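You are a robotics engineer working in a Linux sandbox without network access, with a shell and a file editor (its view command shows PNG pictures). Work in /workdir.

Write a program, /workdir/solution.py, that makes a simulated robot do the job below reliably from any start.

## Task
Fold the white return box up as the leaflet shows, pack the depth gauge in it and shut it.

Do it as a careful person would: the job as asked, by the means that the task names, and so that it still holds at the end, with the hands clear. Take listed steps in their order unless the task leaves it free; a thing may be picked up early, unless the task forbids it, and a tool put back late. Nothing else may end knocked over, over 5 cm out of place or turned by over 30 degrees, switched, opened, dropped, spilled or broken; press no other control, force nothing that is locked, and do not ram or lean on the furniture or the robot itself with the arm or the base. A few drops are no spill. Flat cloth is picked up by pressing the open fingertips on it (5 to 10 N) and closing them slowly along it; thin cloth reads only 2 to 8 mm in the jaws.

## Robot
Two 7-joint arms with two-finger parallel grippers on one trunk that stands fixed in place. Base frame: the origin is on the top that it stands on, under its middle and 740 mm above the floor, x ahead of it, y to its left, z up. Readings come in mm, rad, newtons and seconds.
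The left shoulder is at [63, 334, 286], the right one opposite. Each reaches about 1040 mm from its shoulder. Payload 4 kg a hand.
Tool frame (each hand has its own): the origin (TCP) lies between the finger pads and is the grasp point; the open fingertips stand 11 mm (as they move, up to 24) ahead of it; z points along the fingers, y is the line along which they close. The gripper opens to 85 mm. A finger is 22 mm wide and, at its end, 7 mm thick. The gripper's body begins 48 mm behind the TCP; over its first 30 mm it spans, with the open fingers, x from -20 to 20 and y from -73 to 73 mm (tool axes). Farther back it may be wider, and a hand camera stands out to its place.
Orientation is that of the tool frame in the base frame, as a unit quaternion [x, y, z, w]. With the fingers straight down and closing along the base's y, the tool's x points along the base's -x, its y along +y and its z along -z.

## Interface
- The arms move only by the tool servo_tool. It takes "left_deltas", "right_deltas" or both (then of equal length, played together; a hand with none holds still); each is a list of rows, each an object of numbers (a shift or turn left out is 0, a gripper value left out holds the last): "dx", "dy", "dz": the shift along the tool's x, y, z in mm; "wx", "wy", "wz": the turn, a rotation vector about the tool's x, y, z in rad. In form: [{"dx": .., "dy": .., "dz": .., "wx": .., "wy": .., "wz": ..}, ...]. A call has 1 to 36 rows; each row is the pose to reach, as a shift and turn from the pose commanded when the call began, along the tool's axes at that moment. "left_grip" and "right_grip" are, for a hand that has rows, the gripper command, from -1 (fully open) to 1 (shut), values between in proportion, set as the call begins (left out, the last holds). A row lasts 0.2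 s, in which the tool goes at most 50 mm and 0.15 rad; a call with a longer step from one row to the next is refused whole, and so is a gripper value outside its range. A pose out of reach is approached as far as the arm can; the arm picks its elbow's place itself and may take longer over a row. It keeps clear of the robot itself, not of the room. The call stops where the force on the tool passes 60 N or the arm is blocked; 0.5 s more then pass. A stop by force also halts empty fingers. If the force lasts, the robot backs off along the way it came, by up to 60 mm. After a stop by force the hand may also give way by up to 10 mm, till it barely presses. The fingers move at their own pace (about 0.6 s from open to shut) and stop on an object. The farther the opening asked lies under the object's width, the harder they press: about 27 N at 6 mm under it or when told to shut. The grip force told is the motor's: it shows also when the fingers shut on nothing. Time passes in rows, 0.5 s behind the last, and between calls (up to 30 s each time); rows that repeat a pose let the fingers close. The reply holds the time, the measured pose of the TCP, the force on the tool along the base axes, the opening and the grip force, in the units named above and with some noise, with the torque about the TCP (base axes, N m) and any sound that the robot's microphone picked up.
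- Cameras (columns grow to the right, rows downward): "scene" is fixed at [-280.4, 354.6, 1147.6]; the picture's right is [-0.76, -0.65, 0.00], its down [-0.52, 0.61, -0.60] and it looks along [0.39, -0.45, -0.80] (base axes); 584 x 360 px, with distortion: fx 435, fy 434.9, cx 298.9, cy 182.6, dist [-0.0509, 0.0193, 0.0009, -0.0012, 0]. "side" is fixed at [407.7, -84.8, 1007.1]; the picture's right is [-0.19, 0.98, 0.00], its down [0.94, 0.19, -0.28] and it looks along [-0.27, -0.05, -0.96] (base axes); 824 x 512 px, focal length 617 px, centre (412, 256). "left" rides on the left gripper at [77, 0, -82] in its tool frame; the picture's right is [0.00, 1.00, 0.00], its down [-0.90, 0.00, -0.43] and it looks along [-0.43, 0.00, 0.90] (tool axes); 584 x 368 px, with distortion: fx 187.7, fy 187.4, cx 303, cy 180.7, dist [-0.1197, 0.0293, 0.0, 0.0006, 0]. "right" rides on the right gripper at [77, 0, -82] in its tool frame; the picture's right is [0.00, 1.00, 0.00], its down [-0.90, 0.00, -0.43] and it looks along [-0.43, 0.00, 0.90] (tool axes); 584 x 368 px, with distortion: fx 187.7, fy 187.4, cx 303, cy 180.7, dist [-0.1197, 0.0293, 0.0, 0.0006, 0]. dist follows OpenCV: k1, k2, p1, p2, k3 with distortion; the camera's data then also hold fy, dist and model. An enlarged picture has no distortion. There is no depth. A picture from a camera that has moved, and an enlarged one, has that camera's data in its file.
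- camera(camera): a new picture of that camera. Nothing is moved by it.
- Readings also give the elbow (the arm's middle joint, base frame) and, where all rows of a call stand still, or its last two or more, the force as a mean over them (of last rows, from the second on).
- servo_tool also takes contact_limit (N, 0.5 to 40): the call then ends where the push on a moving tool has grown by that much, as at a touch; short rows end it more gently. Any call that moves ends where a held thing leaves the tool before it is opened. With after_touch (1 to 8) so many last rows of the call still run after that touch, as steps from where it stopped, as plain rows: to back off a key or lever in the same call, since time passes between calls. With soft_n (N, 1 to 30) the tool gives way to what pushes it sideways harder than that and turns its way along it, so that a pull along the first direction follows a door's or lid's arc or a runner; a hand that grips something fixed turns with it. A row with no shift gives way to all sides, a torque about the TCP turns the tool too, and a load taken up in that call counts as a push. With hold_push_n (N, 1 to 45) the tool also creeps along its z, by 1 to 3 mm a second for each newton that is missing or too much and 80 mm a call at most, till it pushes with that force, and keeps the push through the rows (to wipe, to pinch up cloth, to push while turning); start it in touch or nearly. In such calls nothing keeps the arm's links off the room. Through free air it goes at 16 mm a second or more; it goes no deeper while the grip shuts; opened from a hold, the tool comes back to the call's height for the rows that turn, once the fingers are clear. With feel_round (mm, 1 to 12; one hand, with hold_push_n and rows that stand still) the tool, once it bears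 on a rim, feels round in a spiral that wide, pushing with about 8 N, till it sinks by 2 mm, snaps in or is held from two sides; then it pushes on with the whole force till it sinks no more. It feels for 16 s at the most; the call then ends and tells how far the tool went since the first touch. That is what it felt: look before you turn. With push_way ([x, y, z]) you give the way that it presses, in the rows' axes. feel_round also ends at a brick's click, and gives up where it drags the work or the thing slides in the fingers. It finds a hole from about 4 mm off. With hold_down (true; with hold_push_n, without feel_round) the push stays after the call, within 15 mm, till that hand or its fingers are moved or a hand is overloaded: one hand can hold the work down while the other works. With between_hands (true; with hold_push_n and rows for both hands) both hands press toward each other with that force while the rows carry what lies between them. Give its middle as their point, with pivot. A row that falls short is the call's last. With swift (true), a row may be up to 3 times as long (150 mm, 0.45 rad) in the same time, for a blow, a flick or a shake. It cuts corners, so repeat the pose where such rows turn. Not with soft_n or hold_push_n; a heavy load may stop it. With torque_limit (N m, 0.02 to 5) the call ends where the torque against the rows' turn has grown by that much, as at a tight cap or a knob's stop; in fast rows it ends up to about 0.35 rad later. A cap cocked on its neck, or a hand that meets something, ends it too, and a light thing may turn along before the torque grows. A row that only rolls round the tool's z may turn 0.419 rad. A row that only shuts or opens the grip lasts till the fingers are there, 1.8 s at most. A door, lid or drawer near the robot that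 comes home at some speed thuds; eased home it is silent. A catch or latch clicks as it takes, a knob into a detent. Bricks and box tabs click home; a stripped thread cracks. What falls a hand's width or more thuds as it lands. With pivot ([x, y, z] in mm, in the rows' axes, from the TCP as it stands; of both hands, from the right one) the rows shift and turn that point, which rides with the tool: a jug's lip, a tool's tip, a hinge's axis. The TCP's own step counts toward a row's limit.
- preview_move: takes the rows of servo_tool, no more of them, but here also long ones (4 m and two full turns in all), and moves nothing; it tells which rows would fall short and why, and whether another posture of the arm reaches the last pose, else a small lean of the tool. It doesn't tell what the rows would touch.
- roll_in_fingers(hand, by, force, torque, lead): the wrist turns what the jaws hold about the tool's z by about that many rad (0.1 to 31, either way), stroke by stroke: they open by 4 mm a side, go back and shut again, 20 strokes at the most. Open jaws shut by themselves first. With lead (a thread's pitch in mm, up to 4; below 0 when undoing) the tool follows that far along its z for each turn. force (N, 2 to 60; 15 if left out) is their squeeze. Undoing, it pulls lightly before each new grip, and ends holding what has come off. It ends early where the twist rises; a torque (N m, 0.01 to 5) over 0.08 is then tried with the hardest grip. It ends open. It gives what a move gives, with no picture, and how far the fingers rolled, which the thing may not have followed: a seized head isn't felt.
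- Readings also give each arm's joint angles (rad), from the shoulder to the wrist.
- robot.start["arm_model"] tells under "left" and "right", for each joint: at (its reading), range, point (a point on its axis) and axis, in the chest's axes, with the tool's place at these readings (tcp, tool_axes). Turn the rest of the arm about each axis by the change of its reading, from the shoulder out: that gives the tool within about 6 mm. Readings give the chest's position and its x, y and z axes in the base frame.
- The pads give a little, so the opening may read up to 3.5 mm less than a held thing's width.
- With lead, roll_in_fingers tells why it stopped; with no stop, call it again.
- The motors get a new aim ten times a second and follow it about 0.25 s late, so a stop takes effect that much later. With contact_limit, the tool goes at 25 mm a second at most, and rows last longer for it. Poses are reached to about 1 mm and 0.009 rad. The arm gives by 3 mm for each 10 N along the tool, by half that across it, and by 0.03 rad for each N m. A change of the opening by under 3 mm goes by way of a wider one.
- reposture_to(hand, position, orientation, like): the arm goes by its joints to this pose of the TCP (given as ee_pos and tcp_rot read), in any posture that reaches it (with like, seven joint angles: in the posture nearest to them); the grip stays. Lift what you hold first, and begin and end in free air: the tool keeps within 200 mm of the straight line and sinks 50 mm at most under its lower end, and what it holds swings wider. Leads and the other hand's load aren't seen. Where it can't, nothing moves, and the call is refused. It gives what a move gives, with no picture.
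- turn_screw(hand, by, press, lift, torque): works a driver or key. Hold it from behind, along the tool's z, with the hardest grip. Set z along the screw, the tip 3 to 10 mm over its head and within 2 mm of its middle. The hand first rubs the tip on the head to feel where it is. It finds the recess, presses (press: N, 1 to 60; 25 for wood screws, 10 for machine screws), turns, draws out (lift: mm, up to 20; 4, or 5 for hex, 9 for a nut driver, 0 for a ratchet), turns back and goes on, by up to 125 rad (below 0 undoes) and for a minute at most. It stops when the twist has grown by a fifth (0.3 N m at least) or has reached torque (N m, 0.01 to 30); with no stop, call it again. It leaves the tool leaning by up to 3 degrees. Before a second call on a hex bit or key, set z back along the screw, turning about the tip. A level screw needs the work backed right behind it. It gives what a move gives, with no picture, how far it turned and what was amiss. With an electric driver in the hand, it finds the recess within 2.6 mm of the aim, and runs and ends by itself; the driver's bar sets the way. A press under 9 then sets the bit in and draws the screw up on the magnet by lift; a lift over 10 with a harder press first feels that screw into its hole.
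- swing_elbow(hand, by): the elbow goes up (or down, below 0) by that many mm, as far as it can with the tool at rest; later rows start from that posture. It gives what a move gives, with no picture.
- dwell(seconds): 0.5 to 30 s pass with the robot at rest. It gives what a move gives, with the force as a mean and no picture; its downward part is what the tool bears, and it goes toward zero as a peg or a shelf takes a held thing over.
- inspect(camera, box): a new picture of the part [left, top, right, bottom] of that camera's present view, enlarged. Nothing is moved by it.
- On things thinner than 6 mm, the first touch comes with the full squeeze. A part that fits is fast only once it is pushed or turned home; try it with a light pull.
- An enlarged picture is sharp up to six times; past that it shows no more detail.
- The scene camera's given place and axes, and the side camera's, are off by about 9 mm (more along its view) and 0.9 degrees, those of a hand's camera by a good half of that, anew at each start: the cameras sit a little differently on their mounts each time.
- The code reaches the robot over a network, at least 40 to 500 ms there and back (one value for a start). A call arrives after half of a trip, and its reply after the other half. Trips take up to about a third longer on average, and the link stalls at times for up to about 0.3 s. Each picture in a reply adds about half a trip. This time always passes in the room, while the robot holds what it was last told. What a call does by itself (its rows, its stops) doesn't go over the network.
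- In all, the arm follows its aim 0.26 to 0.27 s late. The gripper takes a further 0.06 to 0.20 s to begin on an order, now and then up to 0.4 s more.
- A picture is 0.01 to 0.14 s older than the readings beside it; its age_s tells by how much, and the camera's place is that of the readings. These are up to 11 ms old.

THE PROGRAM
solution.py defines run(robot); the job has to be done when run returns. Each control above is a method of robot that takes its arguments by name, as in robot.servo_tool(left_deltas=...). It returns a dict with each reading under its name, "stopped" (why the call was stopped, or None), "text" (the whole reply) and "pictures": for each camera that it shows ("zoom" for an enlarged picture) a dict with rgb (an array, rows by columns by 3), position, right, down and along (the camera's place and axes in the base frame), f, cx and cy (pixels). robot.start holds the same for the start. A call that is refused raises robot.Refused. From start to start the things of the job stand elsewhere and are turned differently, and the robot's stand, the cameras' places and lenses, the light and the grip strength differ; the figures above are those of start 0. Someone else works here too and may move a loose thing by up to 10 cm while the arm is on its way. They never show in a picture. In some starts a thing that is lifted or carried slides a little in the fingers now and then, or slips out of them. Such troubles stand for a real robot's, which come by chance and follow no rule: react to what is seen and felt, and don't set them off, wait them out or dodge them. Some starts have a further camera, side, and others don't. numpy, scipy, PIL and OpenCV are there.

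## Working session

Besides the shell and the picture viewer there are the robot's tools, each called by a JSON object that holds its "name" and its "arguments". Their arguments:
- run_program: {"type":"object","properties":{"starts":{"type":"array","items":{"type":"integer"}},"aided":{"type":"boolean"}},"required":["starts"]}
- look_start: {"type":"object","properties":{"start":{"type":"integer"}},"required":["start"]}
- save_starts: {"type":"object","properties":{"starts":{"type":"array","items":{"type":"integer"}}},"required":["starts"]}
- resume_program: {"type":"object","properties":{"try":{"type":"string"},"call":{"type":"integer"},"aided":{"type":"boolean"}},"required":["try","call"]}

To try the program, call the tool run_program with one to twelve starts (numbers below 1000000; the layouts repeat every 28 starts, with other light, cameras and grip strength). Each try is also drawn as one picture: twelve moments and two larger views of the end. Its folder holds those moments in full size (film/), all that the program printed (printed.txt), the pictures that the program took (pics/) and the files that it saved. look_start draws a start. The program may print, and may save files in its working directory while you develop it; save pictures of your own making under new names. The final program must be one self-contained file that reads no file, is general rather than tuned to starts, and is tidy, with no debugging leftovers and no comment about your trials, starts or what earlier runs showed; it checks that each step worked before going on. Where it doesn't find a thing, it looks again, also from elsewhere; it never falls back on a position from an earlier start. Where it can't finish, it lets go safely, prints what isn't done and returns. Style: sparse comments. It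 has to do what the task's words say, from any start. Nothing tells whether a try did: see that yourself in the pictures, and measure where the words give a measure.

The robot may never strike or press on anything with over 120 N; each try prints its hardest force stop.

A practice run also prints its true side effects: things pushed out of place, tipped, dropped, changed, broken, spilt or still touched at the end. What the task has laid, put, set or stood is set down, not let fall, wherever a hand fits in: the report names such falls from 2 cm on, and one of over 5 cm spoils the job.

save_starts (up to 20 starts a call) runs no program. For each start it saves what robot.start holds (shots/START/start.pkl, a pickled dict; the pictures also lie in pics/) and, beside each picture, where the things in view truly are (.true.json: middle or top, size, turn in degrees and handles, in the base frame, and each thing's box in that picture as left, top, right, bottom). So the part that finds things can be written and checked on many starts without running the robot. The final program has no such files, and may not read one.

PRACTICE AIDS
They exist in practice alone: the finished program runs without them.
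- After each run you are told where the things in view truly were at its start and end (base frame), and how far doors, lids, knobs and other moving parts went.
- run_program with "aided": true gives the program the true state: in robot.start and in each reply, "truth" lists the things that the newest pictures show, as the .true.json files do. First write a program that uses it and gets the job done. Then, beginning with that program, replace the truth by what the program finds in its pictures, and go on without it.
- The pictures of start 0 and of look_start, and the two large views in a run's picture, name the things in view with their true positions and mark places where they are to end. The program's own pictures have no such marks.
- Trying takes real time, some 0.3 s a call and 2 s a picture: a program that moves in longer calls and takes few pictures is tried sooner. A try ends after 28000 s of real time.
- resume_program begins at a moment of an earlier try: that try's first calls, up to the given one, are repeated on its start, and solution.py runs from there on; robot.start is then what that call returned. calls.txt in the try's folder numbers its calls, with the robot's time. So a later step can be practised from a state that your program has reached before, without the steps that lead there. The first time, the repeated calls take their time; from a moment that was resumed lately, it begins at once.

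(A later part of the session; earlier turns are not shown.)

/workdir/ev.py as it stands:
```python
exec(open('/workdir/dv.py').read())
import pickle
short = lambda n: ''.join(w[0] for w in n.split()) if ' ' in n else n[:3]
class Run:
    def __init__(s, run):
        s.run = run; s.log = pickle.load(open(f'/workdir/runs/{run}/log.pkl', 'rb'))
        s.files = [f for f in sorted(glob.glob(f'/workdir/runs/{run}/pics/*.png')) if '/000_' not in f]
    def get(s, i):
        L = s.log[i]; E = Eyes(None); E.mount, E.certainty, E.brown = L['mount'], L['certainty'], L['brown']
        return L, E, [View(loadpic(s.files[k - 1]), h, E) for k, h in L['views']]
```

{"name": "run_program", "arguments": {"starts": [2,20,0,27,16,24], "aided": true}}

```text
start 2: the program ran to its end; ended at 1099 s after 449 calls; force stops 0; side effects: none; picture: runs/062_start2/film.png
truly, at the start (base frame, mm): white return box middle [101.0, -92.0, 2.0], turned 57.0 degrees; depth gauge middle [252.0, 84.0, 10.0], turned -45.0 degrees; white return box inside top [100.0, -91.0, 3.0], turned 57.0 degrees; white return box right front ear middle [225.0, -53.0, 2.0], turned to -0.0 degrees (shut 90.0, open 0.0)
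truly, at the end (base frame, mm): white return box middle [430.0, 153.0, 2.0], turned 14.0 degrees; depth gauge middle [427.0, 148.0, 13.0], turned 14.0 degrees; white return box inside top [429.0, 155.0, 3.0], turned 14.0 degrees; white return box lid middle [429.0, 158.0, 37.0], turned to 92.7 degrees (shut 90.0, open 0.0); white return box wall top middle [444.0, 97.0, 41.0], turned to 82.9 degrees (shut 90.0, open 0.0); white return box inner wall middle [443.0, 100.0, 22.0], turned to 95.9 degrees (shut 90.0, open 0.0); white return box back wall middle [415.0, 213.0, 21.0], turned to 90.6 degrees (shut 90.0, open 0.0); white return box lid flap middle [443.0, 104.0, 19.0], turned to 87.6 degrees (shut 90.0, open 0.0); white return box front wall middle [445.0, 93.0, 21.0], turned to 89.3 degrees (shut 90.0, open 0.0); white return box right lid wing middle [504.0, 175.0, 23.0], turned to 87.1 degrees (shut 90.0, open 0.0); white return box left lid wing middle [354.0, 137.0, 23.0], turned to 87.1 degrees (shut 90.0, open 0.0); white return box right side middle [509.0, 174.0, 21.0], turned to 89.4 degrees (shut 90.0, open 0.0); white return box left back ear middle [358.0, 195.0, 21.0], turned to 90.0 degrees (shut 90.0, open 0.0); white return box right front ear middle [500.0, 111.0, 21.0], turned to 89.5 degrees (shut 90.0, open 0.0); white return box left side middle [351.0, 133.0, 21.0], turned to 89.4 degrees (shut 90.0, open 0.0); white return box left front ear middle [389.0, 83.0, 21.0], turned to 89.5 degrees (shut 90.0, open 0.0)
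truly, parts that move: white return box right front ear turns from 90 (shut) to 0 (open) degrees: -0 at the start, -26.8 to 149.4 on the way, 89.5 at the end; white return box inner wall turns from 90 (shut) to 0 (open) degrees: 0 at the start, 0 to 110.4 on the way, 95.9 at the end; white return box wall top turns from 90 (shut) to 0 (open) degrees: -0 at the start, -0 to 133.6 on the way, 82.9 at the end; white return box front wall turns from 90 (shut) to 0 (open) degrees: -0 at the start, -0.1 to 90.7 on the way, 89.3 at the end; white return box left front ear turns from 90 (shut) to 0 (open) degrees: -0 at the start, -32.3 to 149.8 on the way, 89.5 at the end; white return box right side turns from 90 (shut) to 0 (open) degrees: 0 at the start, -0.2 to 146.1 on the way, 89.4 at the end; white return box right back ear turns from 90 (shut) to 0 (open) degrees: 0 at the start, -26.8 to 148.6 on the way, 89.4 at the end; white return box right lid wing turns from 90 (shut) to 0 (open) degrees: 0 at the start, 0 to 113.9 on the way, 87.1 at the end
  gauge 256,80,312 -> 400,450,360
  > 242,-22,35 off -58,-2,5
   elbow l 189 -> 52 2.7s
0 LEFT SIDE t167 242,-22,35 l2 r26
  L6   ls 78/79 
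1 RIGHT SIDE t231 243,-22,34 r3 r4
  L9   rs 80/79 
  gauge 400,450,0 -> 400,550,-0
  > 398,140,30 off 
2 RIGHT EARS t365 398,140,30 l0 r30
  L15   rfe 80/82 rbe 83/81 
3 LEFT EARS t416 398,140,30 r3 r14
  L18   lfe 82/82 lbe 81/82 
4 TOP t464 398,139,30 r5 r28
   elbow r 104 -> 63 1.6s
  L21   top 79/72 
5 FRONT WALL t534 397,141,30 r5 r28
   elbow r 63 -> 61 1.1s
  L24   top 79/62 fro 43/44 
6 INNER WALL t590 397,143,31 r8 r28
  L25   top 79/62 
  L26n   top 79/62 
   stop row 9 (right hand): the held thing left the tool -1,0,4 0,-0,2 do act
   heard click, click
  L27   inn 96/97 top 82/81 fro 90/89 
7 LEFT WING t648 397,144,31 r3 r29
  L30   lw 62/63 
8 RIGHT WING t704 398,145,31 l0 r30
  L33   rw 68/61 
  > 419,158,21 off 
9 FLAP t786 419,158,21 l0 r29
  L38   fla 73/68 
10 LID OFF THE TABLE t833 420,158,20 l2 r29
  L41   bac 24/24 
11 BACK WALL t870 421,158,20 l0 r30
  L44   bac 46/46 lid 15/15 
12 DEPTH GAUGE t913 422,159,20 l0 r30
   elbow l 62 -> 49 1.3s
  gauge 397,544,10 -> 421,154,20
13 WINGS t970 421,159,20 l1 r30
  L49   rw 85/84 bac 90/89 lid 52/52 lw 85/84 
14 FLAP AND LID t1035 430,155,15 l0 r30
  L52   bac 92/91 lid 91/93 fla 88/88 
The box is folded, packed and shut.
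real 1782 cpu 135 elbows 12 [87.9 39.6  1.9]

start 20: the program ran to its end; ended at 756 s after 318 calls; force stops 0; side effects: none; picture: runs/062_start20/film.png
truly, at the start (base frame, mm): white return box middle [494.0, 324.0, 2.0], turned 138.0 degrees; depth gauge middle [735.0, 380.0, 10.0], turned 127.0 degrees; white return box inside top [492.0, 323.0, 3.0], turned 138.0 degrees; leaflet middle [299.0, 518.0, 133.0], turned 27.0 degrees; white return box right front ear middle [474.0, 453.0, 2.0], turned to -0.0 degrees (shut 90.0, open 0.0); white return box lid flap middle [340.0, 154.0, 2.0], turned to 0.0 degrees (shut 90.0, open 0.0); white return box left lid wing middle [455.0, 144.0, 2.0], turned to 0.0 degrees (shut 90.0, open 0.0); white return box right side middle [418.0, 392.0, 2.0], turned to 0.0 degrees (shut 90.0, open 0.0); white return box lid middle [388.0, 207.0, 2.0], turned to -0.0 degrees (shut 90.0, open 0.0); white return box wall top middle [563.0, 401.0, 2.0], turned to -0.0 degrees (shut 90.0, open 0.0); white return box right back ear middle [365.0, 332.0, 2.0], turned to 0.0 degrees (shut 90.0, open 0.0); white return box front wall middle [548.0, 384.0, 2.0], turned to -0.0 degrees (shut 90.0, open 0.0); white return box inner wall middle [578.0, 418.0, 2.0], turned to 0.0 degrees (shut 90.0, open 0.0); white return box left back ear middle [515.0, 197.0, 2.0], turned to 0.0 degrees (shut 90.0, open 0.0); white return box back wall middle [439.0, 264.0, 2.0], turned to -0.0 degrees (shut 90.0, open 0.0); white return box right lid wing middle [319.0, 266.0, 2.0], turned to 0.0 degrees (shut 90.0, open 0.0)
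truly, at the end (base frame, mm): white return box middle [336.0, 29.0, 2.0], turned -1.0 degrees; depth gauge middle [599.0, 700.0, 10.0], turned -180.0 degrees; white return box inside top [336.0, 30.0, 3.0], turned -1.0 degrees; white return box left back ear middle [274.0, 91.0, 24.0], turned to 82.1 degrees (shut 90.0, open 0.0); white return box right back ear middle [399.0, 89.0, 24.0], turned to 80.8 degrees (shut 90.0, open 0.0); white return box inner wall middle [334.0, -42.0, 48.0], turned to 78.7 degrees (shut 90.0, open 0.0); white return box back wall middle [337.0, 110.0, 2.0], turned to 0.5 degrees (shut 90.0, open 0.0); white return box left side middle [252.0, 30.0, 21.0], turned to 82.7 degrees (shut 90.0, open 0.0); white return box right side middle [420.0, 27.0, 21.0], turned to 81.6 degrees (shut 90.0, open 0.0); white return box wall top middle [334.0, -58.0, 36.0], turned to 21.3 degrees (shut 90.0, open 0.0); white return box left front ear middle [274.0, -32.0, 24.0], turned to 82.7 degrees (shut 90.0, open 0.0); white return box right front ear middle [395.0, -34.0, 24.0], turned to 82.6 degrees (shut 90.0, open 0.0); white return box lid middle [338.0, 186.0, 2.0], turned to -0.6 degrees (shut 90.0, open 0.0); white return box front wall middle [334.0, -45.0, 17.0], turned to 52.2 degrees (shut 90.0, open 0.0); white return box left lid wing middle [247.0, 190.0, 2.0], turned to 0.0 degrees (shut 90.0, open 0.0); white return box right lid wing middle [429.0, 187.0, 2.0], turned to 0.0 degrees (shut 90.0, open 0.0)
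truly, parts that move: white return box right front ear turns from 90 (shut) to 0 (open) degrees: -0 at the start, -47 to 151 on the way, 82.6 at the end; white return box lid flap turns from 90 (shut) to 0 (open) degrees: 0 at the start, 0 to 0 on the way, -0 at the end; white return box left lid wing turns from 90 (shut) to 0 (open) degrees: 0 at the start, 0 to 0 on the way, 0 at the end; white return box right side turns from 90 (shut) to 0 (open) degrees: 0 at the start, 0 to 152 on the way, 81.6 at the end; white return box lid turns from 90 (shut) to 0 (open) degrees: -0 at the start, -0.7 to -0 on the way, -0.6 at the end; white return box wall top turns from 90 (shut) to 0 (open) degrees: -0 at the start, -0 to 45.9 on the way, 21.3 at the end; white return box right back ear turns from 90 (shut) to 0 (open) degrees: 0 at the start, -47 to 148.5 on the way, 80.8 at the end; white return box front wall turns from 90 (shut) to 0 (open) degrees: -0 at the start, -0.2 to 90.9 on the way, 52.2 at the end
  gauge 724,372,132 -> 600,700,180
  L0  [-2.6  0.5 -0.1] 
   stop row 3 (left hand): the held thing left the tool 0,-1,1 -0,0,0 slide rise
  > 463,112,60 off 43,-8,20
   elbow l 104 -> 60 1.7s
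   elbow r 103 -> 58 2.1s
0 RIGHT SIDE t156 465,112,61 l1 r25
  L6   rs 82/81 
1 LEFT SIDE t215 465,112,61 r3 r10
  L9   ls 81/82 lfe -15/-32 
2 RIGHT EARS t264 466,113,60 l1 r25
  L10   lfe -15/-32 
  L11n   lfe -15/-32 
  L12   rfe 80/83 rbe 83/81 lfe -15/-31 
  L13   lfe -15/-31 
  L14   lfe -15/-31 
  > 337,20,-0 off 
3 LEFT EARS t347 337,20,-0 l0 r30
   elbow l 83 -> 77 1.2s
  L15   lfe -15/-31 
  L16n  [-0.5  1.6  0.6] lfe -15/-31 
  L17   lbe 82/82 lfe 82/83 
4 TOP t408 337,21,-0 r3 r29
  L20   top 55/5 inn 0/58 
4 TOP t465 338,23,-1 r3 r29
  L21   top 55/5 inn 0/58 
  L22n   top 55/5 inn 0/58 
  L23   top 59/5 inn 0/62 
5 FRONT WALL t507 338,23,-1 r3 r29
  L24   top 59/5 inn 0/62 
  L25n   top 59/5 inn 0/62 
  L26   top 59/8 fro 43/45 inn 0/79 
6 INNER WALL t556 336,25,-1 r6 r28
  L27   top 59/8 inn 0/79 
  L28n  [ 0.9 -1.7  0. ] top 59/8 inn 0/79 
  L29   top 72/13 fro 48/52 inn 8/79 
6 INNER WALL t609 337,27,-1 r6 r28
  L30   top 72/13 inn 8/79 
  L31n   top 72/13 inn 8/79 
  L32   top 70/17 fro 49/52 inn 10/79 
6 INNER WALL t657 337,28,-1 r6 r28
   elbow r 45 -> 45 0.0s
  L33   top 70/17 inn 10/79 
  L34n   top 70/17 inn 10/79 
  L35   top 84/20 fro 50/52 inn -5/79 
6 INNER WALL t706 336,28,-1 r6 r28
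  L36   top 84/20 inn -5/79 
  L37n   top 84/20 inn -5/79 
  L38   top 70/21 fro 50/52 inn 9/79 
Stopped: dev abort. Not done: inner wall, crease of the left wing, crease of the right wing, crease of the flap, lid off the table, back wall, depth gauge, wings, flap and lid.
real 1186 cpu 96 elbows 10 [76.3 39.   1.7]

start 0: the program ran to its end; ended at 1042 s after 397 calls; force stops 0; side effects: none; picture: runs/062_start0/film.png
truly, at the start (base frame, mm): white return box middle [188.0, -146.0, 2.0], turned 67.0 degrees; depth gauge middle [163.0, 56.0, 10.0], turned -146.0 degrees; white return box inside top [186.0, -145.0, 3.0], turned 67.0 degrees; white return box right front ear middle [303.0, -86.0, 2.0], turned to -0.0 degrees (shut 90.0, open 0.0); white return box right side middle [228.0, -53.0, 2.0], turned to 0.0 degrees (shut 90.0, open 0.0); white return box inner wall middle [304.0, -196.0, 2.0], turned to 0.0 degrees (shut 90.0, open 0.0); white return box wall top middle [284.0, -187.0, 2.0], turned to -0.0 degrees (shut 90.0, open 0.0); white return box front wall middle [263.0, -178.0, 2.0], turned to -0.0 degrees (shut 90.0, open 0.0); white return box right back ear middle [154.0, -22.0, 2.0], turned to 0.0 degrees (shut 90.0, open 0.0); white return box left front ear middle [224.0, -271.0, 2.0], turned to -0.0 degrees (shut 90.0, open 0.0); white return box back wall middle [113.0, -114.0, 2.0], turned to -0.0 degrees (shut 90.0, open 0.0); white return box left side middle [148.0, -239.0, 2.0], turned to 0.0 degrees (shut 90.0, open 0.0); white return box right lid wing middle [77.0, 1.0, 2.0], turned to 0.0 degrees (shut 90.0, open 0.0); white return box lid middle [43.0, -84.0, 2.0], turned to -0.0 degrees (shut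 90.0, open 0.0); white return box left back ear middle [74.0, -207.0, 2.0], turned to 0.0 degrees (shut 90.0, open 0.0)
truly, at the end (base frame, mm): white return box middle [324.0, 117.0, 2.0], turned -3.0 degrees; depth gauge middle [248.0, -491.0, 10.0], turned 91.0 degrees; white return box inside top [324.0, 118.0, 3.0], turned -3.0 degrees; white return box right back ear middle [390.0, 175.0, 25.0], turned to 80.5 degrees (shut 90.0, open 0.0); white return box left back ear middle [264.0, 181.0, 24.0], turned to 82.2 degrees (shut 90.0, open 0.0); white return box inner wall middle [320.0, 39.0, 55.0], turned to 58.3 degrees (shut 90.0, open 0.0); white return box back wall middle [328.0, 198.0, 2.0], turned to 0.5 degrees (shut 90.0, open 0.0); white return box right side middle [409.0, 112.0, 21.0], turned to 79.1 degrees (shut 90.0, open 0.0); white return box left side middle [240.0, 121.0, 21.0], turned to 81.2 degrees (shut 90.0, open 0.0); white return box wall top middle [320.0, 30.0, 36.0], turned to 9.1 degrees (shut 90.0, open 0.0); white return box right front ear middle [383.0, 51.0, 25.0], turned to 80.4 degrees (shut 90.0, open 0.0); white return box left front ear middle [260.0, 58.0, 24.0], turned to 81.7 degrees (shut 90.0, open 0.0); white return box front wall middle [320.0, 43.0, 17.0], turned to 53.6 degrees (shut 90.0, open 0.0); white return box lid middle [331.0, 274.0, 2.0], turned to -0.6 degrees (shut 90.0, open 0.0); white return box right lid wing middle [423.0, 272.0, 2.0], turned to 0.0 degrees (shut 90.0, open 0.0); white return box left lid wing middle [240.0, 280.0, 2.0], turned to 0.1 degrees (shut 90.0, open 0.0)
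truly, parts that move: white return box right front ear turns from 90 (shut) to 0 (open) degrees: -0 at the start, -26 to 146.9 on the way, 80.4 at the end; white return box right side turns from 90 (shut) to 0 (open) degrees: 0 at the start, 0 to 145.7 on the way, 79.1 at the end; white return box inner wall turns from 90 (shut) to 0 (open) degrees: 0 at the start, 0 to 139.2 on the way, 58.3 at the end; white return box wall top turns from 90 (shut) to 0 (open) degrees: -0 at the start, -10.1 to 26.6 on the way, 9.1 at the end; white return box front wall turns from 90 (shut) to 0 (open) degrees: -0 at the start, -0.3 to 93.4 on the way, 53.6 at the end; white return box right back ear turns from 90 (shut) to 0 (open) degrees: 0 at the start, -25.9 to 147.9 on the way, 80.5 at the end; white return box left front ear turns from 90 (shut) to 0 (open) degrees: -0 at the start, -40.5 to 149.4 on the way, 81.7 at the end; white return box back wall turns from 90 (shut) to 0 (open) degrees: -0 at the start, -0 to 1.8 on the way, 0.5 at the end
  gauge 168,64,216 -> 250,-500,90
  > 283,-17,49 off -17,-57,39
   elbow l 93 -> 67 1.7s
0 RIGHT SIDE t169 284,-15,48 r5 r16
  L6   rfe -25/-10 rs 77/79 
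  L7   rfe -25/-10 
  L8   rfe -25/-10 
  > 322,40,0 off 
1 LEFT SIDE t269 322,40,0 l0 r18
  L9   rfe -25/-10 
  L10n   rfe -25/-10 
  L11   rfe -25/-10 ls 84/81 
2 LEFT EARS t318 325,40,-0 l0 r15
  L12   rfe -25/-10 
  L13n   rfe -25/-10 
  L14   rfe -25/-10 lfe 81/82 lbe 82/83 
3 RIGHT EARS t370 326,41,-0 l0 r15
  L15   rfe -25/-10 
  L16n   rfe -25/-10 
  L17   rfe 82/80 rbe 82/81 
4 TOP t440 326,41,-0 r3 r14
  L19n FAILED  
  L20   inn 0/33 top 33/5 
4 TOP t500 326,42,-1 r3 r14
  L21   inn 0/33 top 33/5 
  L22n FAILED  inn 0/33 top 33/5 
  L23  [0.1 2.  0.5] inn 0/58 top 52/4 
4 TOP t542 325,44,-1 r3 r14
  L24  [0.1 2.5 0.5] inn 0/58 top 52/4 
  L25n FAILED [0.1 2.5 0.5] inn 0/58 top 52/4 
  L26  [-0.3  2.7  0.4] inn 0/63 top 55/4 
5 FRONT WALL t586 325,46,-1 r3 r15
  L27  [0.1 2.7 0.5] inn 0/63 top 55/4 
  L28n FAILED [0.1 2.7 0.5] inn 0/63 top 55/4 
  L29  [ 0.  -4.6 -0.6] inn 0/41 top 55/6 fro -5/1 
5 FRONT WALL t638 326,82,-2 r3 r15
  L30  [-0.3 -4.3 -0.6] inn 0/41 top 55/6 
  L31n FAILED [-0.3 -4.3 -0.6] inn 0/41 top 55/6 
  L32  [-0.6 -3.1 -0.1] inn 0/40 top 55/6 fro 10/17 
5 FRONT WALL t687 325,108,-3 r3 r17
  L33  [-0.6 -3.  -0.2] inn 0/40 top 55/6 
  L34n FAILED [-0.6 -3.  -0.2] inn 0/40 top 55/6 
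front wall: the edge did not come up
  L35   inn 0/40 top 55/6 fro 33/36 
5 FRONT WALL t757 326,112,-3 r3 r16
  L36   inn 0/40 top 55/6 
  L37n FAILED  inn 0/40 top 55/6 
  L38   inn 0/40 top 55/6 fro 43/46 
6 INNER WALL t796 326,114,-2 r6 r14
  L39   inn 0/40 top 55/6 
  L40n FAILED  inn 0/40 top 55/6 
  L41   inn 0/43 top 47/2 fro 41/52 
6 INNER WALL t849 324,116,-3 r6 r16
  L42   inn 0/43 top 47/2 
  L43n  [ 1.9 -0.3  0.3] inn 0/43 top 47/2 
  L44   inn 5/55 top 54/1 fro 43/52 
6 INNER WALL t911 324,116,-3 r6 r17
  L45   inn 5/55 top 54/1 
  L46n FAILED [0.2 1.8 0.2] inn 5/55 top 54/1 
  L47   inn 12/55 top 46/2 fro 46/54 
6 INNER WALL t977 324,117,-3 r6 r17
   elbow r 56 -> 50 1.3s
  L48   inn 12/55 top 46/2 
  L49n FAILED  inn 12/55 top 46/2 
  L50   inn 0/58 top 66/9 fro 47/54 
Stopped: dev abort. Not done: inner wall, crease of the left wing, crease of the right wing, crease of the flap, lid off the table, back wall, depth gauge, wings, flap and lid.
real 1722 cpu 211 elbows 7 [107.4  35.3   2.1]

start 27: the program ran to its end; ended at 775 s after 331 calls; force stops 0; side effects: none; picture: runs/062_start27/film.png
truly, at the start (base frame, mm): white return box middle [241.0, -110.0, 2.0], turned 81.0 degrees; depth gauge middle [244.0, 254.0, 10.0], turned 22.0 degrees; white return box inside top [240.0, -110.0, 3.0], turned 81.0 degrees; white return box inner wall middle [366.0, -131.0, 2.0], turned to -0.0 degrees (shut 90.0, open 0.0); white return box wall top middle [344.0, -127.0, 2.0], turned to -0.0 degrees (shut 90.0, open 0.0); white return box left front ear middle [306.0, -223.0, 2.0], turned to -0.0 degrees (shut 90.0, open 0.0); white return box front wall middle [321.0, -123.0, 2.0], turned to -0.0 degrees (shut 90.0,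 open 0.0); white return box right front ear middle [339.0, -24.0, 2.0], turned to -0.0 degrees (shut 90.0, open 0.0); white return box left side middle [225.0, -210.0, 2.0], turned to 0.0 degrees (shut 90.0, open 0.0); white return box right side middle [257.0, -10.0, 2.0], turned to 0.0 degrees (shut 90.0, open 0.0)
truly, at the end (base frame, mm): white return box middle [274.0, 51.0, 2.0], turned 8.0 degrees; depth gauge middle [200.0, -602.0, 10.0], turned -90.0 degrees; white return box inside top [274.0, 53.0, 3.0], turned 8.0 degrees; white return box right back ear middle [327.0, 120.0, 24.0], turned to 82.8 degrees (shut 90.0, open 0.0); white return box left back ear middle [204.0, 103.0, 24.0], turned to 81.3 degrees (shut 90.0, open 0.0); white return box inner wall middle [284.0, -18.0, 47.0], turned to 79.9 degrees (shut 90.0, open 0.0); white return box right side middle [358.0, 63.0, 21.0], turned to 82.4 degrees (shut 90.0, open 0.0); white return box back wall middle [263.0, 131.0, 2.0], turned to 0.2 degrees (shut 90.0, open 0.0); white return box left side middle [191.0, 39.0, 21.0], turned to 82.3 degrees (shut 90.0, open 0.0); white return box wall top middle [287.0, -35.0, 36.0], turned to 24.7 degrees (shut 90.0, open 0.0); white return box right front ear middle [343.0, -2.0, 24.0], turned to 81.2 degrees (shut 90.0, open 0.0); white return box left front ear middle [224.0, -19.0, 24.0], turned to 82.5 degrees (shut 90.0, open 0.0); white return box front wall middle [285.0, -22.0, 17.0], turned to 52.1 degrees (shut 90.0, open 0.0); white return box lid middle [252.0, 207.0, 2.0], turned to -0.3 degrees (shut 90.0, open 0.0); white return box right lid wing middle [342.0, 222.0, 2.0], turned to 0.1 degrees (shut 90.0, open 0.0); white return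 box left lid wing middle [161.0, 196.0, 2.0], turned to 0.0 degrees (shut 90.0, open 0.0)
truly, parts that move: white return box inner wall turns from 90 (shut) to 0 (open) degrees: -0 at the start, -0 to 138.4 on the way, 79.9 at the end; white return box wall top turns from 90 (shut) to 0 (open) degrees: -0 at the start, -0 to 53.3 on the way, 24.7 at the end; white return box left front ear turns from 90 (shut) to 0 (open) degrees: -0 at the start, -70.8 to 152 on the way, 82.5 at the end; white return box front wall turns from 90 (shut) to 0 (open) degrees: -0 at the start, -0.2 to 90.8 on the way, 52.1 at the end; white return box right front ear turns from 90 (shut) to 0 (open) degrees: -0 at the start, -70.3 to 150.1 on the way, 81.2 at the end; white return box left side turns from 90 (shut) to 0 (open) degrees: 0 at the start, 0 to 158.6 on the way, 82.3 at the end; white return box right side turns from 90 (shut) to 0 (open) degrees: 0 at the start, -0.1 to 158.5 on the way, 82.4 at the end; white return box left back ear turns from 90 (shut) to 0 (open) degrees: 0 at the start, -70.8 to 149.9 on the way, 81.3 at the end
  > 248,-143,134 off -32,-23,-36
0 RIGHT SIDE t117 248,-144,134 l0 r12
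  L5   rs 84/82 
1 LEFT SIDE t173 249,-145,134 r3 r11
  L8   ls 81/82 
2 LEFT EARS t218 250,-143,134 l1 r8
  L11   lfe 96/82 lbe 80/82 
  gauge 246,247,30 -> 200,-600,-90
  > 279,42,10 off 
3 RIGHT EARS t358 279,42,10 r4 r19
  L17   rfe 82/81 rbe 82/83 
4 TOP t401 279,43,10 r5 r22
  L20   inn 0/57 top 51/5 
4 TOP t464 278,45,9 r5 r24
  L21   inn 0/57 top 51/5 
  L22n   inn 0/57 top 51/5 
  L23   inn 0/61 top 54/5 
4 TOP t501 277,46,9 r5 r25
  L24  [-0.3  2.   0.2] inn 0/61 top 54/5 
  L25n  [-1.   2.5 -0.7] inn 0/61 top 54/5 
  L26  [-0.7  1.9  0. ] inn 0/63 top 57/5 
5 FRONT WALL t539 276,47,9 r5 r25
  L27  [-0.4  2.3  0.1] inn 0/63 top 57/5 
  L28n FAILED [-0.4  2.3  0.1] inn 0/63 top 57/5 
  L29  [ 0.2 -1.8 -0.3] inn 0/80 top 57/8 fro 45/46 
6 INNER WALL t582 274,46,8 r8 r24
  L30  [-0.8 -2.6 -0.4] inn 0/80 top 57/8 
  L31n  [-0.7 -3.9 -0.4] inn 0/80 top 57/8 
  L32   inn 5/80 top 80/8 fro 44/49 
6 INNER WALL t628 274,47,8 r8 r24
  L33   inn 5/80 top 80/8 
  L34n   inn 5/80 top 80/8 
   stop row 5 (right hand): the held thing left the tool 0,1,4 0,-2,2 do act
   stop row 3 (right hand): the held thing left the tool 0,2,5 -0,-2,4 do act
  L35   inn 51/80 top 73/24 fro 52/52 
6 INNER WALL t679 274,47,8 r8 r24
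  L36   inn 51/80 top 73/24 
  L37n  [-0.7 -1.6 -0.2] inn 51/80 top 73/24 
  L38  [-0.3 -2.1 -0.1] inn 40/80 top 63/25 fro 52/52 
6 INNER WALL t727 274,48,8 r8 r22
  L39  [-0.5 -1.8 -0.1] inn 40/80 top 63/25 
  L40n   inn 40/80 top 63/25 
  L41  [-0.1 -1.6 -0.1] inn 41/80 top 63/25 fro 51/52 
Stopped: dev abort. Not done: inner wall, crease of the left wing, crease of the right wing, crease of the flap, lid off the table, back wall, depth gauge, wings, flap and lid.
real 1256 cpu 156 elbows 5 [99.1 40.4  1.6]

start 16: the program ran to its end; ended at 1666 s after 679 calls; force stops 0; side effects: none; picture: runs/062_start16/film.png
truly, at the start (base frame, mm): white return box middle [368.0, 405.0, 2.0], turned -56.0 degrees; depth gauge middle [50.0, 154.0, 10.0], turned 60.0 degrees; white return box inside top [369.0, 406.0, 3.0], turned -56.0 degrees; leaflet middle [518.0, 186.0, 133.0], turned -132.0 degrees; white return box left lid wing middle [450.0, 570.0, 2.0], turned to 0.0 degrees (shut 90.0, open 0.0); white return box left back ear middle [379.0, 534.0, 2.0], turned to 0.0 degrees (shut 90.0, open 0.0); white return box lid middle [499.0, 492.0, 2.0], turned to -0.0 degrees (shut 90.0, open 0.0); white return box back wall middle [436.0, 450.0, 2.0], turned to -0.0 degrees (shut 90.0, open 0.0); white return box left side middle [312.0, 490.0, 2.0], turned to 0.0 degrees (shut 90.0, open 0.0); white return box lid flap middle [559.0, 532.0, 2.0], turned to 0.0 degrees (shut 90.0, open 0.0); white return box right lid wing middle [552.0, 418.0, 2.0], turned to 0.0 degrees (shut 90.0, open 0.0); white return box right front ear middle [355.0, 276.0, 2.0], turned to -0.0 degrees (shut 90.0, open 0.0); white return box right back ear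 middle [491.0, 366.0, 2.0], turned to 0.0 degrees (shut 90.0, open 0.0); white return box left front ear middle [243.0, 444.0, 2.0], turned to -0.0 degrees (shut 90.0, open 0.0); white return box front wall middle [300.0, 360.0, 2.0], turned to -0.0 degrees (shut 90.0, open 0.0); white return box right side middle [424.0, 321.0, 2.0], turned to 0.0 degrees (shut 90.0, open 0.0)
truly, at the end (base frame, mm): white return box middle [200.0, 76.0, 2.0], turned 145.0 degrees; depth gauge middle [206.0, 76.0, 13.0], turned -35.0 degrees; white return box inside top [199.0, 75.0, 3.0], turned 145.0 degrees; white return box lid middle [197.0, 73.0, 38.0], turned to 92.4 degrees (shut 90.0, open 0.0); white return box wall top middle [234.0, 124.0, 41.0], turned to 83.3 degrees (shut 90.0, open 0.0); white return box back wall middle [165.0, 26.0, 21.0], turned to 90.6 degrees (shut 90.0, open 0.0); white return box inner wall middle [231.0, 121.0, 22.0], turned to 95.6 degrees (shut 90.0, open 0.0); white return box lid flap middle [229.0, 118.0, 20.0], turned to 88.0 degrees (shut 90.0, open 0.0); white return box front wall middle [236.0, 127.0, 21.0], turned to 89.2 degrees (shut 90.0, open 0.0); white return box left lid wing middle [262.0, 29.0, 23.0], turned to 87.0 degrees (shut 90.0, open 0.0); white return box right lid wing middle [135.0, 119.0, 23.0], turned to 87.1 degrees (shut 90.0, open 0.0); white return box left back ear middle [215.0, -5.0, 21.0], turned to 89.9 degrees (shut 90.0, open 0.0); white return box right back ear middle [118.0, 63.0, 21.0], turned to 89.9 degrees (shut 90.0, open 0.0); white return box left side middle [267.0, 29.0, 21.0], turned to 89.3 degrees (shut 90.0, open 0.0); white return box right side middle [133.0, 123.0, 21.0],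 turned to 89.3 degrees (shut 90.0, open 0.0); white return box left front ear middle [281.0, 91.0, 21.0], turned to 89.5 degrees (shut 90.0, open 0.0)
truly, parts that move: white return box left lid wing turns from 90 (shut) to 0 (open) degrees: 0 at the start, 0 to 101.5 on the way, 87 at the end; white return box left back ear turns from 90 (shut) to 0 (open) degrees: 0 at the start, -62 to 149.1 on the way, 89.9 at the end; white return box lid turns from 90 (shut) to 0 (open) degrees: -0 at the start, -0.4 to 92.4 on the way, 92.4 at the end; white return box back wall turns from 90 (shut) to 0 (open) degrees: -0 at the start, -0.2 to 90.7 on the way, 90.6 at the end; white return box left side turns from 90 (shut) to 0 (open) degrees: 0 at the start, 0 to 156.2 on the way, 89.3 at the end; white return box lid flap turns from 90 (shut) to 0 (open) degrees: 0 at the start, 0 to 128 on the way, 88 at the end; white return box right lid wing turns from 90 (shut) to 0 (open) degrees: 0 at the start, 0 to 110 on the way, 87.1 at the end; white return box right front ear turns from 90 (shut) to 0 (open) degrees: -0 at the start, -45.4 to 149.7 on the way, 89.5 at the end
  [ 1.2 -3.6  0. ] 
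  L36n  [ 2.1 -3.2 -0.1] 
   stop row 5 (left hand): the held thing left the tool -0,0,4 -0,-1,2 do act
  L37   fro 52/53 top 78/73 inn 22/27 
6 INNER WALL t691 307,480,-171 l2 r25
  L40   fro 53/53 top 81/72 inn 21/32 
6 INNER WALL t744 306,479,-171 l5 r25
   stop row 8 (left hand): the held thing left the tool -0,-0,-0 -1,-2,1 do act
   heard click, click
  L43   fro 89/89 top 82/82 inn 96/96 
7 LEFT WING t800 309,480,-171 l1 r10
  L46   lw 52/54 
  > 263,460,-150 off 
8 RIGHT WING t899 263,460,-150 r4 r25
  L51   rw 60/59 
  > 282,441,-80 off 
  > 298,422,-70 off 
  > 284,278,0 off 
9 FLAP t1034 284,278,0 l1 r21
  L60   fla 67/69 
10 LID OFF THE TABLE t1088 283,278,-1 l3 r21
   elbow l 86 -> 53 1.7s
   elbow r 46 -> 46 1.2s
  L63   bac 25/25 
11 BACK WALL t1130 284,278,-2 l2 r21
  L66  [ 1.5 -0.7  0.6] lid 13/14 bac 47/46 
12 DEPTH GAUGE t1176 286,278,-1 r0 r22
   REACH ['right hand out of reach, approached as far as the arm can: row 2 (row 2: the arm would meet the other arm; short by 31.0 mm and 0.0 rad)']
depth gauge: a pose was out of reach
  > 343,360,-10 off 
12 DEPTH GAUGE t1236 343,360,-10 r0 r-40
   REACH ['right hand out of reach, approached as far as the arm can: row 28 (row 28: the arm would meet the other arm; short by 6.0 mm and 0.105 rad)']
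   REACH ['right hand out of reach, approached as far as the arm can: row 1']
   elbow r 141 -> 141 1.3s
   REACH ['right hand out of reach, approached as far as the arm can: row 13 (row 13: the arm would meet the other arm; short by 3.0 mm and 0.052 rad)']
   REACH ['right hand out of reach, approached as far as the arm can: row 1 (row 1: the arm would meet the other arm; short by 5.0 mm and 0.087 rad)']
depth gauge: a pose was out of reach
  > 263,280,-10 off 
12 DEPTH GAUGE t1293 263,280,-10 r0 r29
   elbow r 53 -> 53 1.2s
   REACH ['right hand out of reach, approached as far as the arm can: row 2 (row 2: the arm would meet the other arm; short by 36.0 mm and 0.0 rad)']
depth gauge: a pose was out of reach
  > 344,360,-9 off 
12 DEPTH GAUGE t1338 344,360,-9 l0 r30
  gauge 45,151,60 -> 342,356,171
  > 284,222,50 off 
   elbow l 52 -> 52 0.0s
  > 201,77,120 off 
   elbow r 104 -> 65 1.8s
  > 219,61,130 off 
  > 218,42,140 off 
  > 198,62,150 off 
13 WINGS t1528 198,62,150 r3 r2
  L90   lw 75/86 lid 59/57 bac 90/90 rw 88/86 
14 FLAP AND LID t1604 199,74,145 r3 r19
  L93   lid 91/92 bac 91/91 fla 88/88 
The box is folded, packed and shut.
real 2596 cpu 235 elbows 23 [78.7 46.7  1.7]

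start 24: the program ran to its end; ended at 910 s after 438 calls; force stops 0; side effects: none; picture: runs/062_start24/film.png
truly, at the start (base frame, mm): white return box middle [196.0, -158.0, 2.0], turned 33.0 degrees; depth gauge middle [259.0, 37.0, 10.0], turned -77.0 degrees; white return box inside top [195.0, -156.0, 3.0], turned 33.0 degrees; white return box right front ear middle [325.0, -172.0, 2.0], turned to -0.0 degrees (shut 90.0, open 0.0); white return box right side middle [281.0, -103.0, 2.0], turned to 0.0 degrees (shut 90.0, open 0.0); white return box right back ear middle [236.0, -35.0, 2.0], turned to 0.0 degrees (shut 90.0, open 0.0)
truly, at the end (base frame, mm): white return box middle [403.0, 73.0, 2.0], turned 3.0 degrees; depth gauge middle [403.0, 69.0, 13.0], turned 2.0 degrees; white return box inside top [403.0, 75.0, 3.0], turned 3.0 degrees; white return box lid middle [403.0, 78.0, 39.0], turned to 90.9 degrees (shut 90.0, open 0.0); white return box wall top middle [406.0, 15.0, 41.0], turned to 82.1 degrees (shut 90.0, open 0.0); white return box lid flap middle [406.0, 22.0, 22.0], turned to 89.5 degrees (shut 90.0, open 0.0); white return box inner wall middle [406.0, 19.0, 22.0], turned to 96.8 degrees (shut 90.0, open 0.0); white return box back wall middle [401.0, 135.0, 21.0], turned to 90.6 degrees (shut 90.0, open 0.0); white return box front wall middle [406.0, 12.0, 21.0], turned to 89.3 degrees (shut 90.0, open 0.0); white return box right lid wing middle [481.0, 79.0, 25.0], turned to 87.0 degrees (shut 90.0, open 0.0); white return box left lid wing middle [326.0, 72.0, 25.0], turned to 87.0 degrees (shut 90.0, open 0.0); white return box right back ear middle [460.0, 134.0, 21.0], turned to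 90.0 degrees (shut 90.0, open 0.0); white return box left back ear middle [341.0, 129.0, 21.0], turned to 90.0 degrees (shut 90.0, open 0.0); white return box right side middle [485.0, 77.0, 21.0], turned to 89.0 degrees (shut 90.0, open 0.0); white return box left side middle [322.0, 69.0, 21.0], turned to 89.0 degrees (shut 90.0, open 0.0); white return box right front ear middle [464.0, 18.0, 21.0], turned to 89.5 degrees (shut 90.0, open 0.0)
truly, parts that move: white return box right front ear turns from 90 (shut) to 0 (open) degrees: -0 at the start, -30.7 to 151.9 on the way, 89.5 at the end; white return box right side turns from 90 (shut) to 0 (open) degrees: 0 at the start, 0 to 147.6 on the way, 89 at the end; white return box right back ear turns from 90 (shut) to 0 (open) degrees: 0 at the start, -30.7 to 151.3 on the way, 90 at the end; white return box inner wall turns from 90 (shut) to 0 (open) degrees: -0 at the start, -0 to 109.3 on the way, 96.8 at the end; white return box wall top turns from 90 (shut) to 0 (open) degrees: -0 at the start, -0 to 133.7 on the way, 82.1 at the end; white return box front wall turns from 90 (shut) to 0 (open) degrees: -0 at the start, -0.1 to 90.6 on the way, 89.3 at the end; white return box left front ear turns from 90 (shut) to 0 (open) degrees: -0 at the start, -48.5 to 149.3 on the way, 89.5 at the end; white return box left side turns from 90 (shut) to 0 (open) degrees: 0 at the start, 0 to 152.3 on the way, 89 at the end
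  gauge 252,36,288 -> 300,450,360
  > 310,-40,33 off -10,-60,13
   stop row 3 (left hand): the held thing left the tool -0,0,1 1,1,-0 slide rise
  > 409,65,32 off -11,-55,12
   elbow l 215 -> 56 2.5s
   elbow l 58 -> 48 1.2s
   elbow r 113 -> 66 1.5s
0 LEFT SIDE t170 408,66,32 r3 r17
  L8   ls 82/80 
1 RIGHT SIDE t213 412,67,32 l2 r29
  L11   rs 79/79 
2 RIGHT EARS t258 410,67,32 l2 r29
  L14   rfe 83/83 rbe 83/82 
  > 398,80,10 off 
3 LEFT EARS t329 398,80,10 r3 r29
  L19   lfe 83/81 lbe 80/81 
4 TOP t368 398,79,10 r3 r28
   elbow r 136 -> 51 2.0s
  L22   top 77/71 
5 FRONT WALL t424 399,81,10 r3 r29
   elbow r 54 -> 48 1.0s
  L25   top 77/60 fro 45/46 
6 INNER WALL t471 398,82,10 r6 r28
  L26   top 77/60 
  L27n   top 77/60 
   stop row 5 (right hand): the held thing left the tool -0,1,3 -2,0,1 do act
   heard click, click
  L28   inn 96/97 top 82/82 fro 90/89 
7 LEFT WING t519 398,82,10 r4 r29
  L31   lw 60/60 
8 RIGHT WING t569 398,83,10 l0 r30
  L34   rw 55/59 
9 FLAP t610 395,84,10 l0 r30
   elbow r 112 -> 52 1.6s
  L37   fla 64/67 
10 LID OFF THE TABLE t664 396,82,10 l2 r29
  L40   bac 22/25 
11 BACK WALL t696 396,83,10 l0 r30
  L43   bac 48/46 lid 11/15 
12 DEPTH GAUGE t732 395,84,9 l0 r30
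   stop row 7 (left hand): the force on the tool changed by as much as was asked; the c -2,-1,3 -0,-0,-1 carry_gauge pick_gauge
depth gauge: stopped in row 7 (left hand): the force on the tool changed by as much as was asked; the commanded pose now lies on the row's line, as far along as the tool got
12 DEPTH GAUGE t761 397,83,9 l0 r30
  gauge 276,500,0 -> 397,79,9
13 WINGS t799 396,85,10 l1 r21
  L49   bac 91/90 rw 85/84 lid 56/52 lw 84/85 
14 FLAP AND LID t853 403,75,3 l0 r30
  L52   bac 91/91 lid 92/91 fla 88/90 
The box is folded, packed and shut.
real 1501 cpu 121 elbows 12 [98.6 37.2  1.7]
```

```bash
cd /workdir; cat mb.py; python3 mb.py 062_start20 28 29; python3 mb.py 062_start2 26 27; head -c 3000 runs/062_start16/printed.txt
```

```text
"""python3 mb.py RUN LOOK_A LOOK_B: the moves between two looks, fingertips in the true box frame of look A."""
exec(open('/workdir/ev.py').read())
run, a, b = sys.argv[1], int(sys.argv[2]), int(sys.argv[3]); r = Run(run); M = pickle.load(open(f'runs/{run}/moves.pkl', 'rb'))
tp = r.log[a]['truth'][0]; tp = r.log[a]['place'] if tp is None else tp; B = rot_z(tp[2]).T; I = lambda v: ','.join('%.0f' % x for x in v); last = {}
for i, m in enumerate(M):
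    if 'left_ee_pos' in m and r.log[a]['time'] < m['time'] <= r.log[b]['time']:
        out = []
        for h in HANDS:
            R = Rotation.from_quat(m[h + '_tcp_rot']).as_matrix(); o = m[h + '_opening']
            tip = B @ (vec(*m[h + '_ee_pos']) + R[:, 2] * finger_reach(o) - tp * vec(1, 1, 0))
            out.append('%s %s o%.0f F %s' % (h[0], I(tip), o, I(B @ vec(*m.get(h + '_mean force', m[h + '_contact_force'])))))
        print(i + 1, m['by'][-1], ' | '.join(out), (m['stopped'] or '')[11:60], m.get('heard') or '')
for L in r.log[a:b + 1]:
    if L['truth'][0] is not None: print(I(box_pose(tp, (L['truth'][0] * vec(1, 1, 0), np.eye(3)))[0][:2]), I([wrap(L['truth'][0][2] - tp[2])]), {short(n): round(v) for n, v in L['truth'][1].items() if n in ('back', 'lid', 'flap', 'left wing', 'right wing', 'front', 'top', 'inner')})
231 lower l -0,41,7 o0 F -1,1,31 | r 3,-64,79 o85 F 0,0,1  
232 lower l -0,41,7 o0 F -1,1,30 | r 2,-66,47 o85 F -0,0,-0  
233 act l -0,41,7 o0 F -1,1,31 | r -0,-32,63 o85 F -1,-2,-0  
234 act l -0,41,7 o0 F -1,1,30 | r -0,-37,59 o71 F 0,-2,-2  
235 act l -0,41,7 o0 F -1,1,30 | r 0,-41,55 o58 F -0,-3,2  
236 act l 0,41,7 o0 F -1,1,31 | r 0,-46,51 o47 F 0,-2,-1  
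237 act l 0,41,7 o0 F -1,1,31 | r -0,-51,47 o34 F 1,-3,-0  
238 act l 0,41,7 o0 F -1,1,30 | r -0,-46,33 o35 F -2,-1,11  
239 act l 0,41,7 o0 F -1,1,29 | r 0,-47,22 o37 F -7,-2,38  
240 act l 0,41,7 o0 F -1,1,29 | r 0,-54,18 o24 F -5,2,21  
241 act l 0,41,7 o0 F -1,1,30 | r 1,-44,11 o60 F 0,-1,-1  
242 act l 0,41,7 o0 F -1,1,29 | r 1,-71,85 o60 F 0,0,-1  
243 rise l -2,43,195 o0 F -0,0,1 | r 0,-69,283 o60 F -0,-0,0  
0,0 0 {'fla': 0, 'lw': 0, 'lid': 0, 'top': 8, 'fro': 45, 'inn': 79, 'bac': 0, 'rw': 0}
-0,1 0 {'fla': 0, 'lw': 0, 'lid': 0, 'top': 13, 'fro': 52, 'inn': 79, 'bac': 0, 'rw': 0}
239 lower l 1,41,7 o0 F 1,3,33 | r 2,-62,75 o85 F 0,0,0  
240 lower l 1,41,7 o0 F 1,2,32 | r 1,-64,46 o85 F -0,0,-0  
241 act l 1,41,7 o0 F 0,2,32 | r 2,-32,65 o85 F 0,-3,-1  
242 act l 1,41,7 o0 F 0,1,33 | r 2,-37,61 o71 F 1,-3,1  
243 act l 1,41,7 o0 F 0,2,32 | r 2,-41,56 o58 F -1,-3,1  
244 act l 1,41,7 o0 F 1,2,32 | r 2,-46,53 o47 F 1,-2,0  
245 act l 1,41,7 o0 F 1,2,32 | r 2,-51,48 o34 F -0,-3,0  
246 act l 1,41,7 o0 F 0,2,32 | r 1,-47,32 o34 F -1,-1,4  
247 act l 1,42,8 o0 F 1,2,32 | r 1,-50,11 o32 F -0,-0,6 row 9 (right hand): the held thing left the tool; 
248 act l 1,42,7 o0 F 0,0,34 | r 2,-51,10 o31 F -2,2,3  
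249 act l 1,42,7 o0 F 0,0,36 | r 2,-59,13 o12 F -3,-1,5  
250 act l 1,42,7 o0 F 1,0,37 | r 2,-46,13 o61 F 0,0,0  click, click
251 act l 1,42,7 o0 F 0,1,38 | r 1,-71,86 o61 F 1,-1,0  
252 rise l 1,45,194 o0 F -0,0,1 | r 0,-70,286 o61 F -0,0,1  
0,0 0 {'inn': 7, 'top': 62, 'fro': 44, 'rw': 0, 'bac': 0, 'lid': 0, 'fla': 0, 'lw': 0}
0,2 0 {'inn': 97, 'top': 81, 'fro': 89, 'rw': 0, 'bac': 0, 'lid': 0, 'fla': 0, 'lw': 0}
  > 301,427,-24 off -39,7,-34
  > 278,405,12 off -2,45,-38
   elbow l 51 -> 51 1.2s
  > 274,374,38 off -6,14,-12
   elbow l 135 -> 48 2.0s
  > 279,364,47 off 
   elbow l 189 -> 68 2.3s
0 LEFT SIDE t174 280,363,47 r3 r17
  L11   ls 83/83 
1 RIGHT SIDE t228 279,365,46 l1 r27
  L14   rs 82/82 
  > 322,402,40 off 
2 RIGHT EARS t318 322,402,40 l1 r30
  L19   rbe 82/82 rfe 78/82 
  > 343,476,-79 off 
3 LEFT EARS t403 343,476,-79 l2 r22
  L24   lbe 78/82 lfe 87/82 
   elbow l 86 -> 57 1.7s
  > 301,503,-120 off 
   elbow l 94 -> 51 1.9s
  > 304,479,-170 off 
4 TOP t522 304,479,-170 l2 r25
  L31   top 78/74 
5 FRONT WALL t576 306,479,-171 l2 r24
  L34  [ 1.4 -4.2  0.2] fro 38/45 
6 INNER WALL t632 307,475,-171 l5 r25
  L35  [ 1.2 -3.6  0. ] 
  L36n  [ 2.1 -3.2 -0.1] 
   stop row 5 (left hand): the held thing left the tool -0,0,4 -0,-1,2 do act
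  L37   fro 52/53 top 78/73 inn 22/27 
6 INNER WALL t691 307,480,-171 l2 r25
  L40   fro 53/53 top 81/72 inn 21/32 
6 INNER WALL t744 306,479,-171 l5 r25
   stop row 8 (left hand): the held thing left the tool -0,-0,-0 -1,-2,1 do act
   heard click, click
  L43   fro 89/89 top 82/82 inn 96/96 
7 LEFT WING t800 309,480,-171 l1 r10
  L46   lw 52/54 
  > 263,460,-150 off 
8 RIGHT WING t899 263,460,-150 r4 r25
  L51   rw 60/59 
  > 282,441,-80 off 
  > 298,422,-70 off 
  > 284,278,0 off 
9 FLAP t1034 284,278,0 l1 r21
  L60   fla 67/69 
10 LID OFF THE TABLE t1088 283,278,-1 l3 r21
   elbow l 86 -> 53 1.7s
   elbow r 46 -> 46 1.2s
  L63   bac 25/25 
11 BACK WALL t1130 284,278,-2 l2 r21
  L66  [ 1.5 -0.7  0.6] lid 13/14 bac 47/46 
12 DEPTH GAUGE t1176 286,278,-1 r0 r22
   REACH ['right hand out of reach, approached as far as the arm can: row 2 (row 2: the arm would meet the other arm; short by 31.0 mm and 0.0 rad)']
depth gauge: a pose was out of reach
  > 343,360,-10 off 
12 DEPTH GAUGE t1236 343,360,-10 r0 r-40
   REACH ['right hand out of reach, approached as far as the arm can: row 28 (row 28: the arm would meet the other arm; short by 6.0 mm and 0.105 rad)']
   REACH ['right hand out of reach, approached as far as the arm can: row 1']
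   elbow r 141 -> 141 1.3s
   REACH ['right hand out of reach, approached as far as the arm can: row 13 (row 13: the arm would meet the other arm; short by 3.0 mm and 0.052 rad)']
   REACH ['right hand out of reach, approached as far as the arm can: row 1 (row 1: the arm would meet the other arm; short by 5.0 mm and 0.087 rad)']
depth gauge: a pose was out of reach
  > 263,280,-10 off 
12 DEPTH GAUGE t1293 263,280,-10 r0 r29
   elbow r 53 -> 53 1.2s
   REACH ['right hand out of reach, approached as far as the arm can: row 2 (row 2: the arm would meet the other arm; short by 36.0 mm and 0.0 rad)']
depth gauge: a pose was out of reach
  > 344,360,-9 off 
12 DEPTH GAUGE t1338 344,360,-9 l0 r30
  gauge 45,151,60 -> 342,356,171
  > 284,222,50 off 
   elbow l 52 -> 52 0.0s
  > 201,77,120 off 
   elbow r 104 -> 65 1.8s
  > 219,61,130 off 
  > 218,42,140 off 
  > 198,62,150 off 
13 WINGS t1528 1
```

```bash
cd /workdir; for d in runs/0[4-6]*_start*; do s=$(grep -A3 -E "^[0-9]+ (TOP|CREASE OF THE TOP|crease of the top)" $d/printed.txt 2>/dev/null | grep -E "top [0-9]" | head -1); [ -n "$s" ] && echo "$d $s"; done; diff <(sed -n '/^class Fold/,/^class Ears/p' src_bak1/e_steps.py) <(sed -n '/^class Fold/,/^class Ears/p' src/e_steps.py); python3 mb.py 062_start20 19 20;  python3 mb.py 062_start2 20 21
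```

```text
runs/060_start2   L36   top 73/73 rfe 107/82 
runs/060_start20   L23   top 79/72 
runs/060_start24   L26   top 79/71 
runs/062_start0   L20   inn 0/33 top 33/5 
runs/062_start16   L31   top 78/74 
runs/062_start2   L21   top 79/72 
runs/062_start20   L20   top 55/5 inn 0/58 
runs/062_start24   L22   top 77/71 
runs/062_start27   L20   inn 0/57 top 51/5 
176 lower l -2,43,7 o0 F -3,-2,28 | r 1,-163,35 o0 F -0,-0,-0  
177 lower l -2,43,7 o0 F -2,-1,29 | r 1,-162,6 o0 F -0,0,-0  
178 prise l -2,43,7 o0 F -2,-1,29 | r 2,-156,0 o0 F 1,-5,1  
179 prise l -2,43,7 o0 F -2,0,30 | r 2,-155,0 o0 F 2,-14,4  
180 prise l -1,45,7 o0 F -2,3,30 | r 2,-150,20 o0 F 0,-15,3  
181 prise l -1,45,7 o0 F -2,4,29 | r 2,-164,1 o0 F -0,-0,-1  
182 act l -1,45,7 o0 F -2,4,30 | r 2,-81,21 o0 F 1,-1,2  
183 act l -1,45,7 o0 F -2,4,30 | r 3,-163,22 o0 F -0,0,-1  
184 rise l -3,46,195 o0 F -0,0,0 | r 1,-165,221 o0 F -0,-0,0  
0,0 0 {'fla': 0, 'lw': 0, 'lid': 0, 'top': 0, 'fro': 0, 'inn': 0, 'bac': 0, 'rw': 0}
1,2 0 {'fla': 0, 'lw': 0, 'lid': 0, 'top': 5, 'fro': 0, 'inn': 58, 'bac': 0, 'rw': 0}
194 lower l -1,40,7 o0 F -1,1,34 | r -1,-164,36 o0 F -1,0,0  
195 lower l -1,40,7 o0 F -2,1,34 | r 0,-164,7 o0 F -0,1,-0  
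196 prise l -1,40,7 o0 F -2,1,34 | r 2,-156,0 o0 F -0,-5,2  
197 prise l -1,40,7 o0 F -1,1,34 | r 2,-156,0 o0 F -2,-10,3  
198 prise l -1,40,7 o0 F -1,2,34 | r 2,-156,0 o0 F -3,-14,5  
199 prise l -1,40,7 o0 F -2,2,34 | r 2,-155,0 o0 F -2,-15,5  
200 prise l -1,41,6 o0 F -1,4,35 | r 2,-150,22 o0 F 0,-15,4  
201 prise l -1,41,6 o0 F -1,4,34 | r 2,-164,0 o0 F -0,-1,1  
202 act l -1,41,6 o0 F -1,4,35 | r 1,-83,21 o0 F -0,-3,2  
203 act l -1,41,6 o0 F -1,4,36 | r 1,-164,23 o0 F -0,-0,1  
204 rise l -0,40,195 o0 F -0,0,0 | r 1,-163,222 o0 F -0,0,1  
0,0 0 {'inn': 0, 'top': 0, 'fro': 0, 'rw': 0, 'bac': 0, 'lid': 0, 'fla': 0, 'lw': 0}
1,2 0 {'inn': 8, 'top': 72, 'fro': 1, 'rw': 0, 'bac': 0, 'lid': 0, 'fla': 0, 'lw': 0}
```

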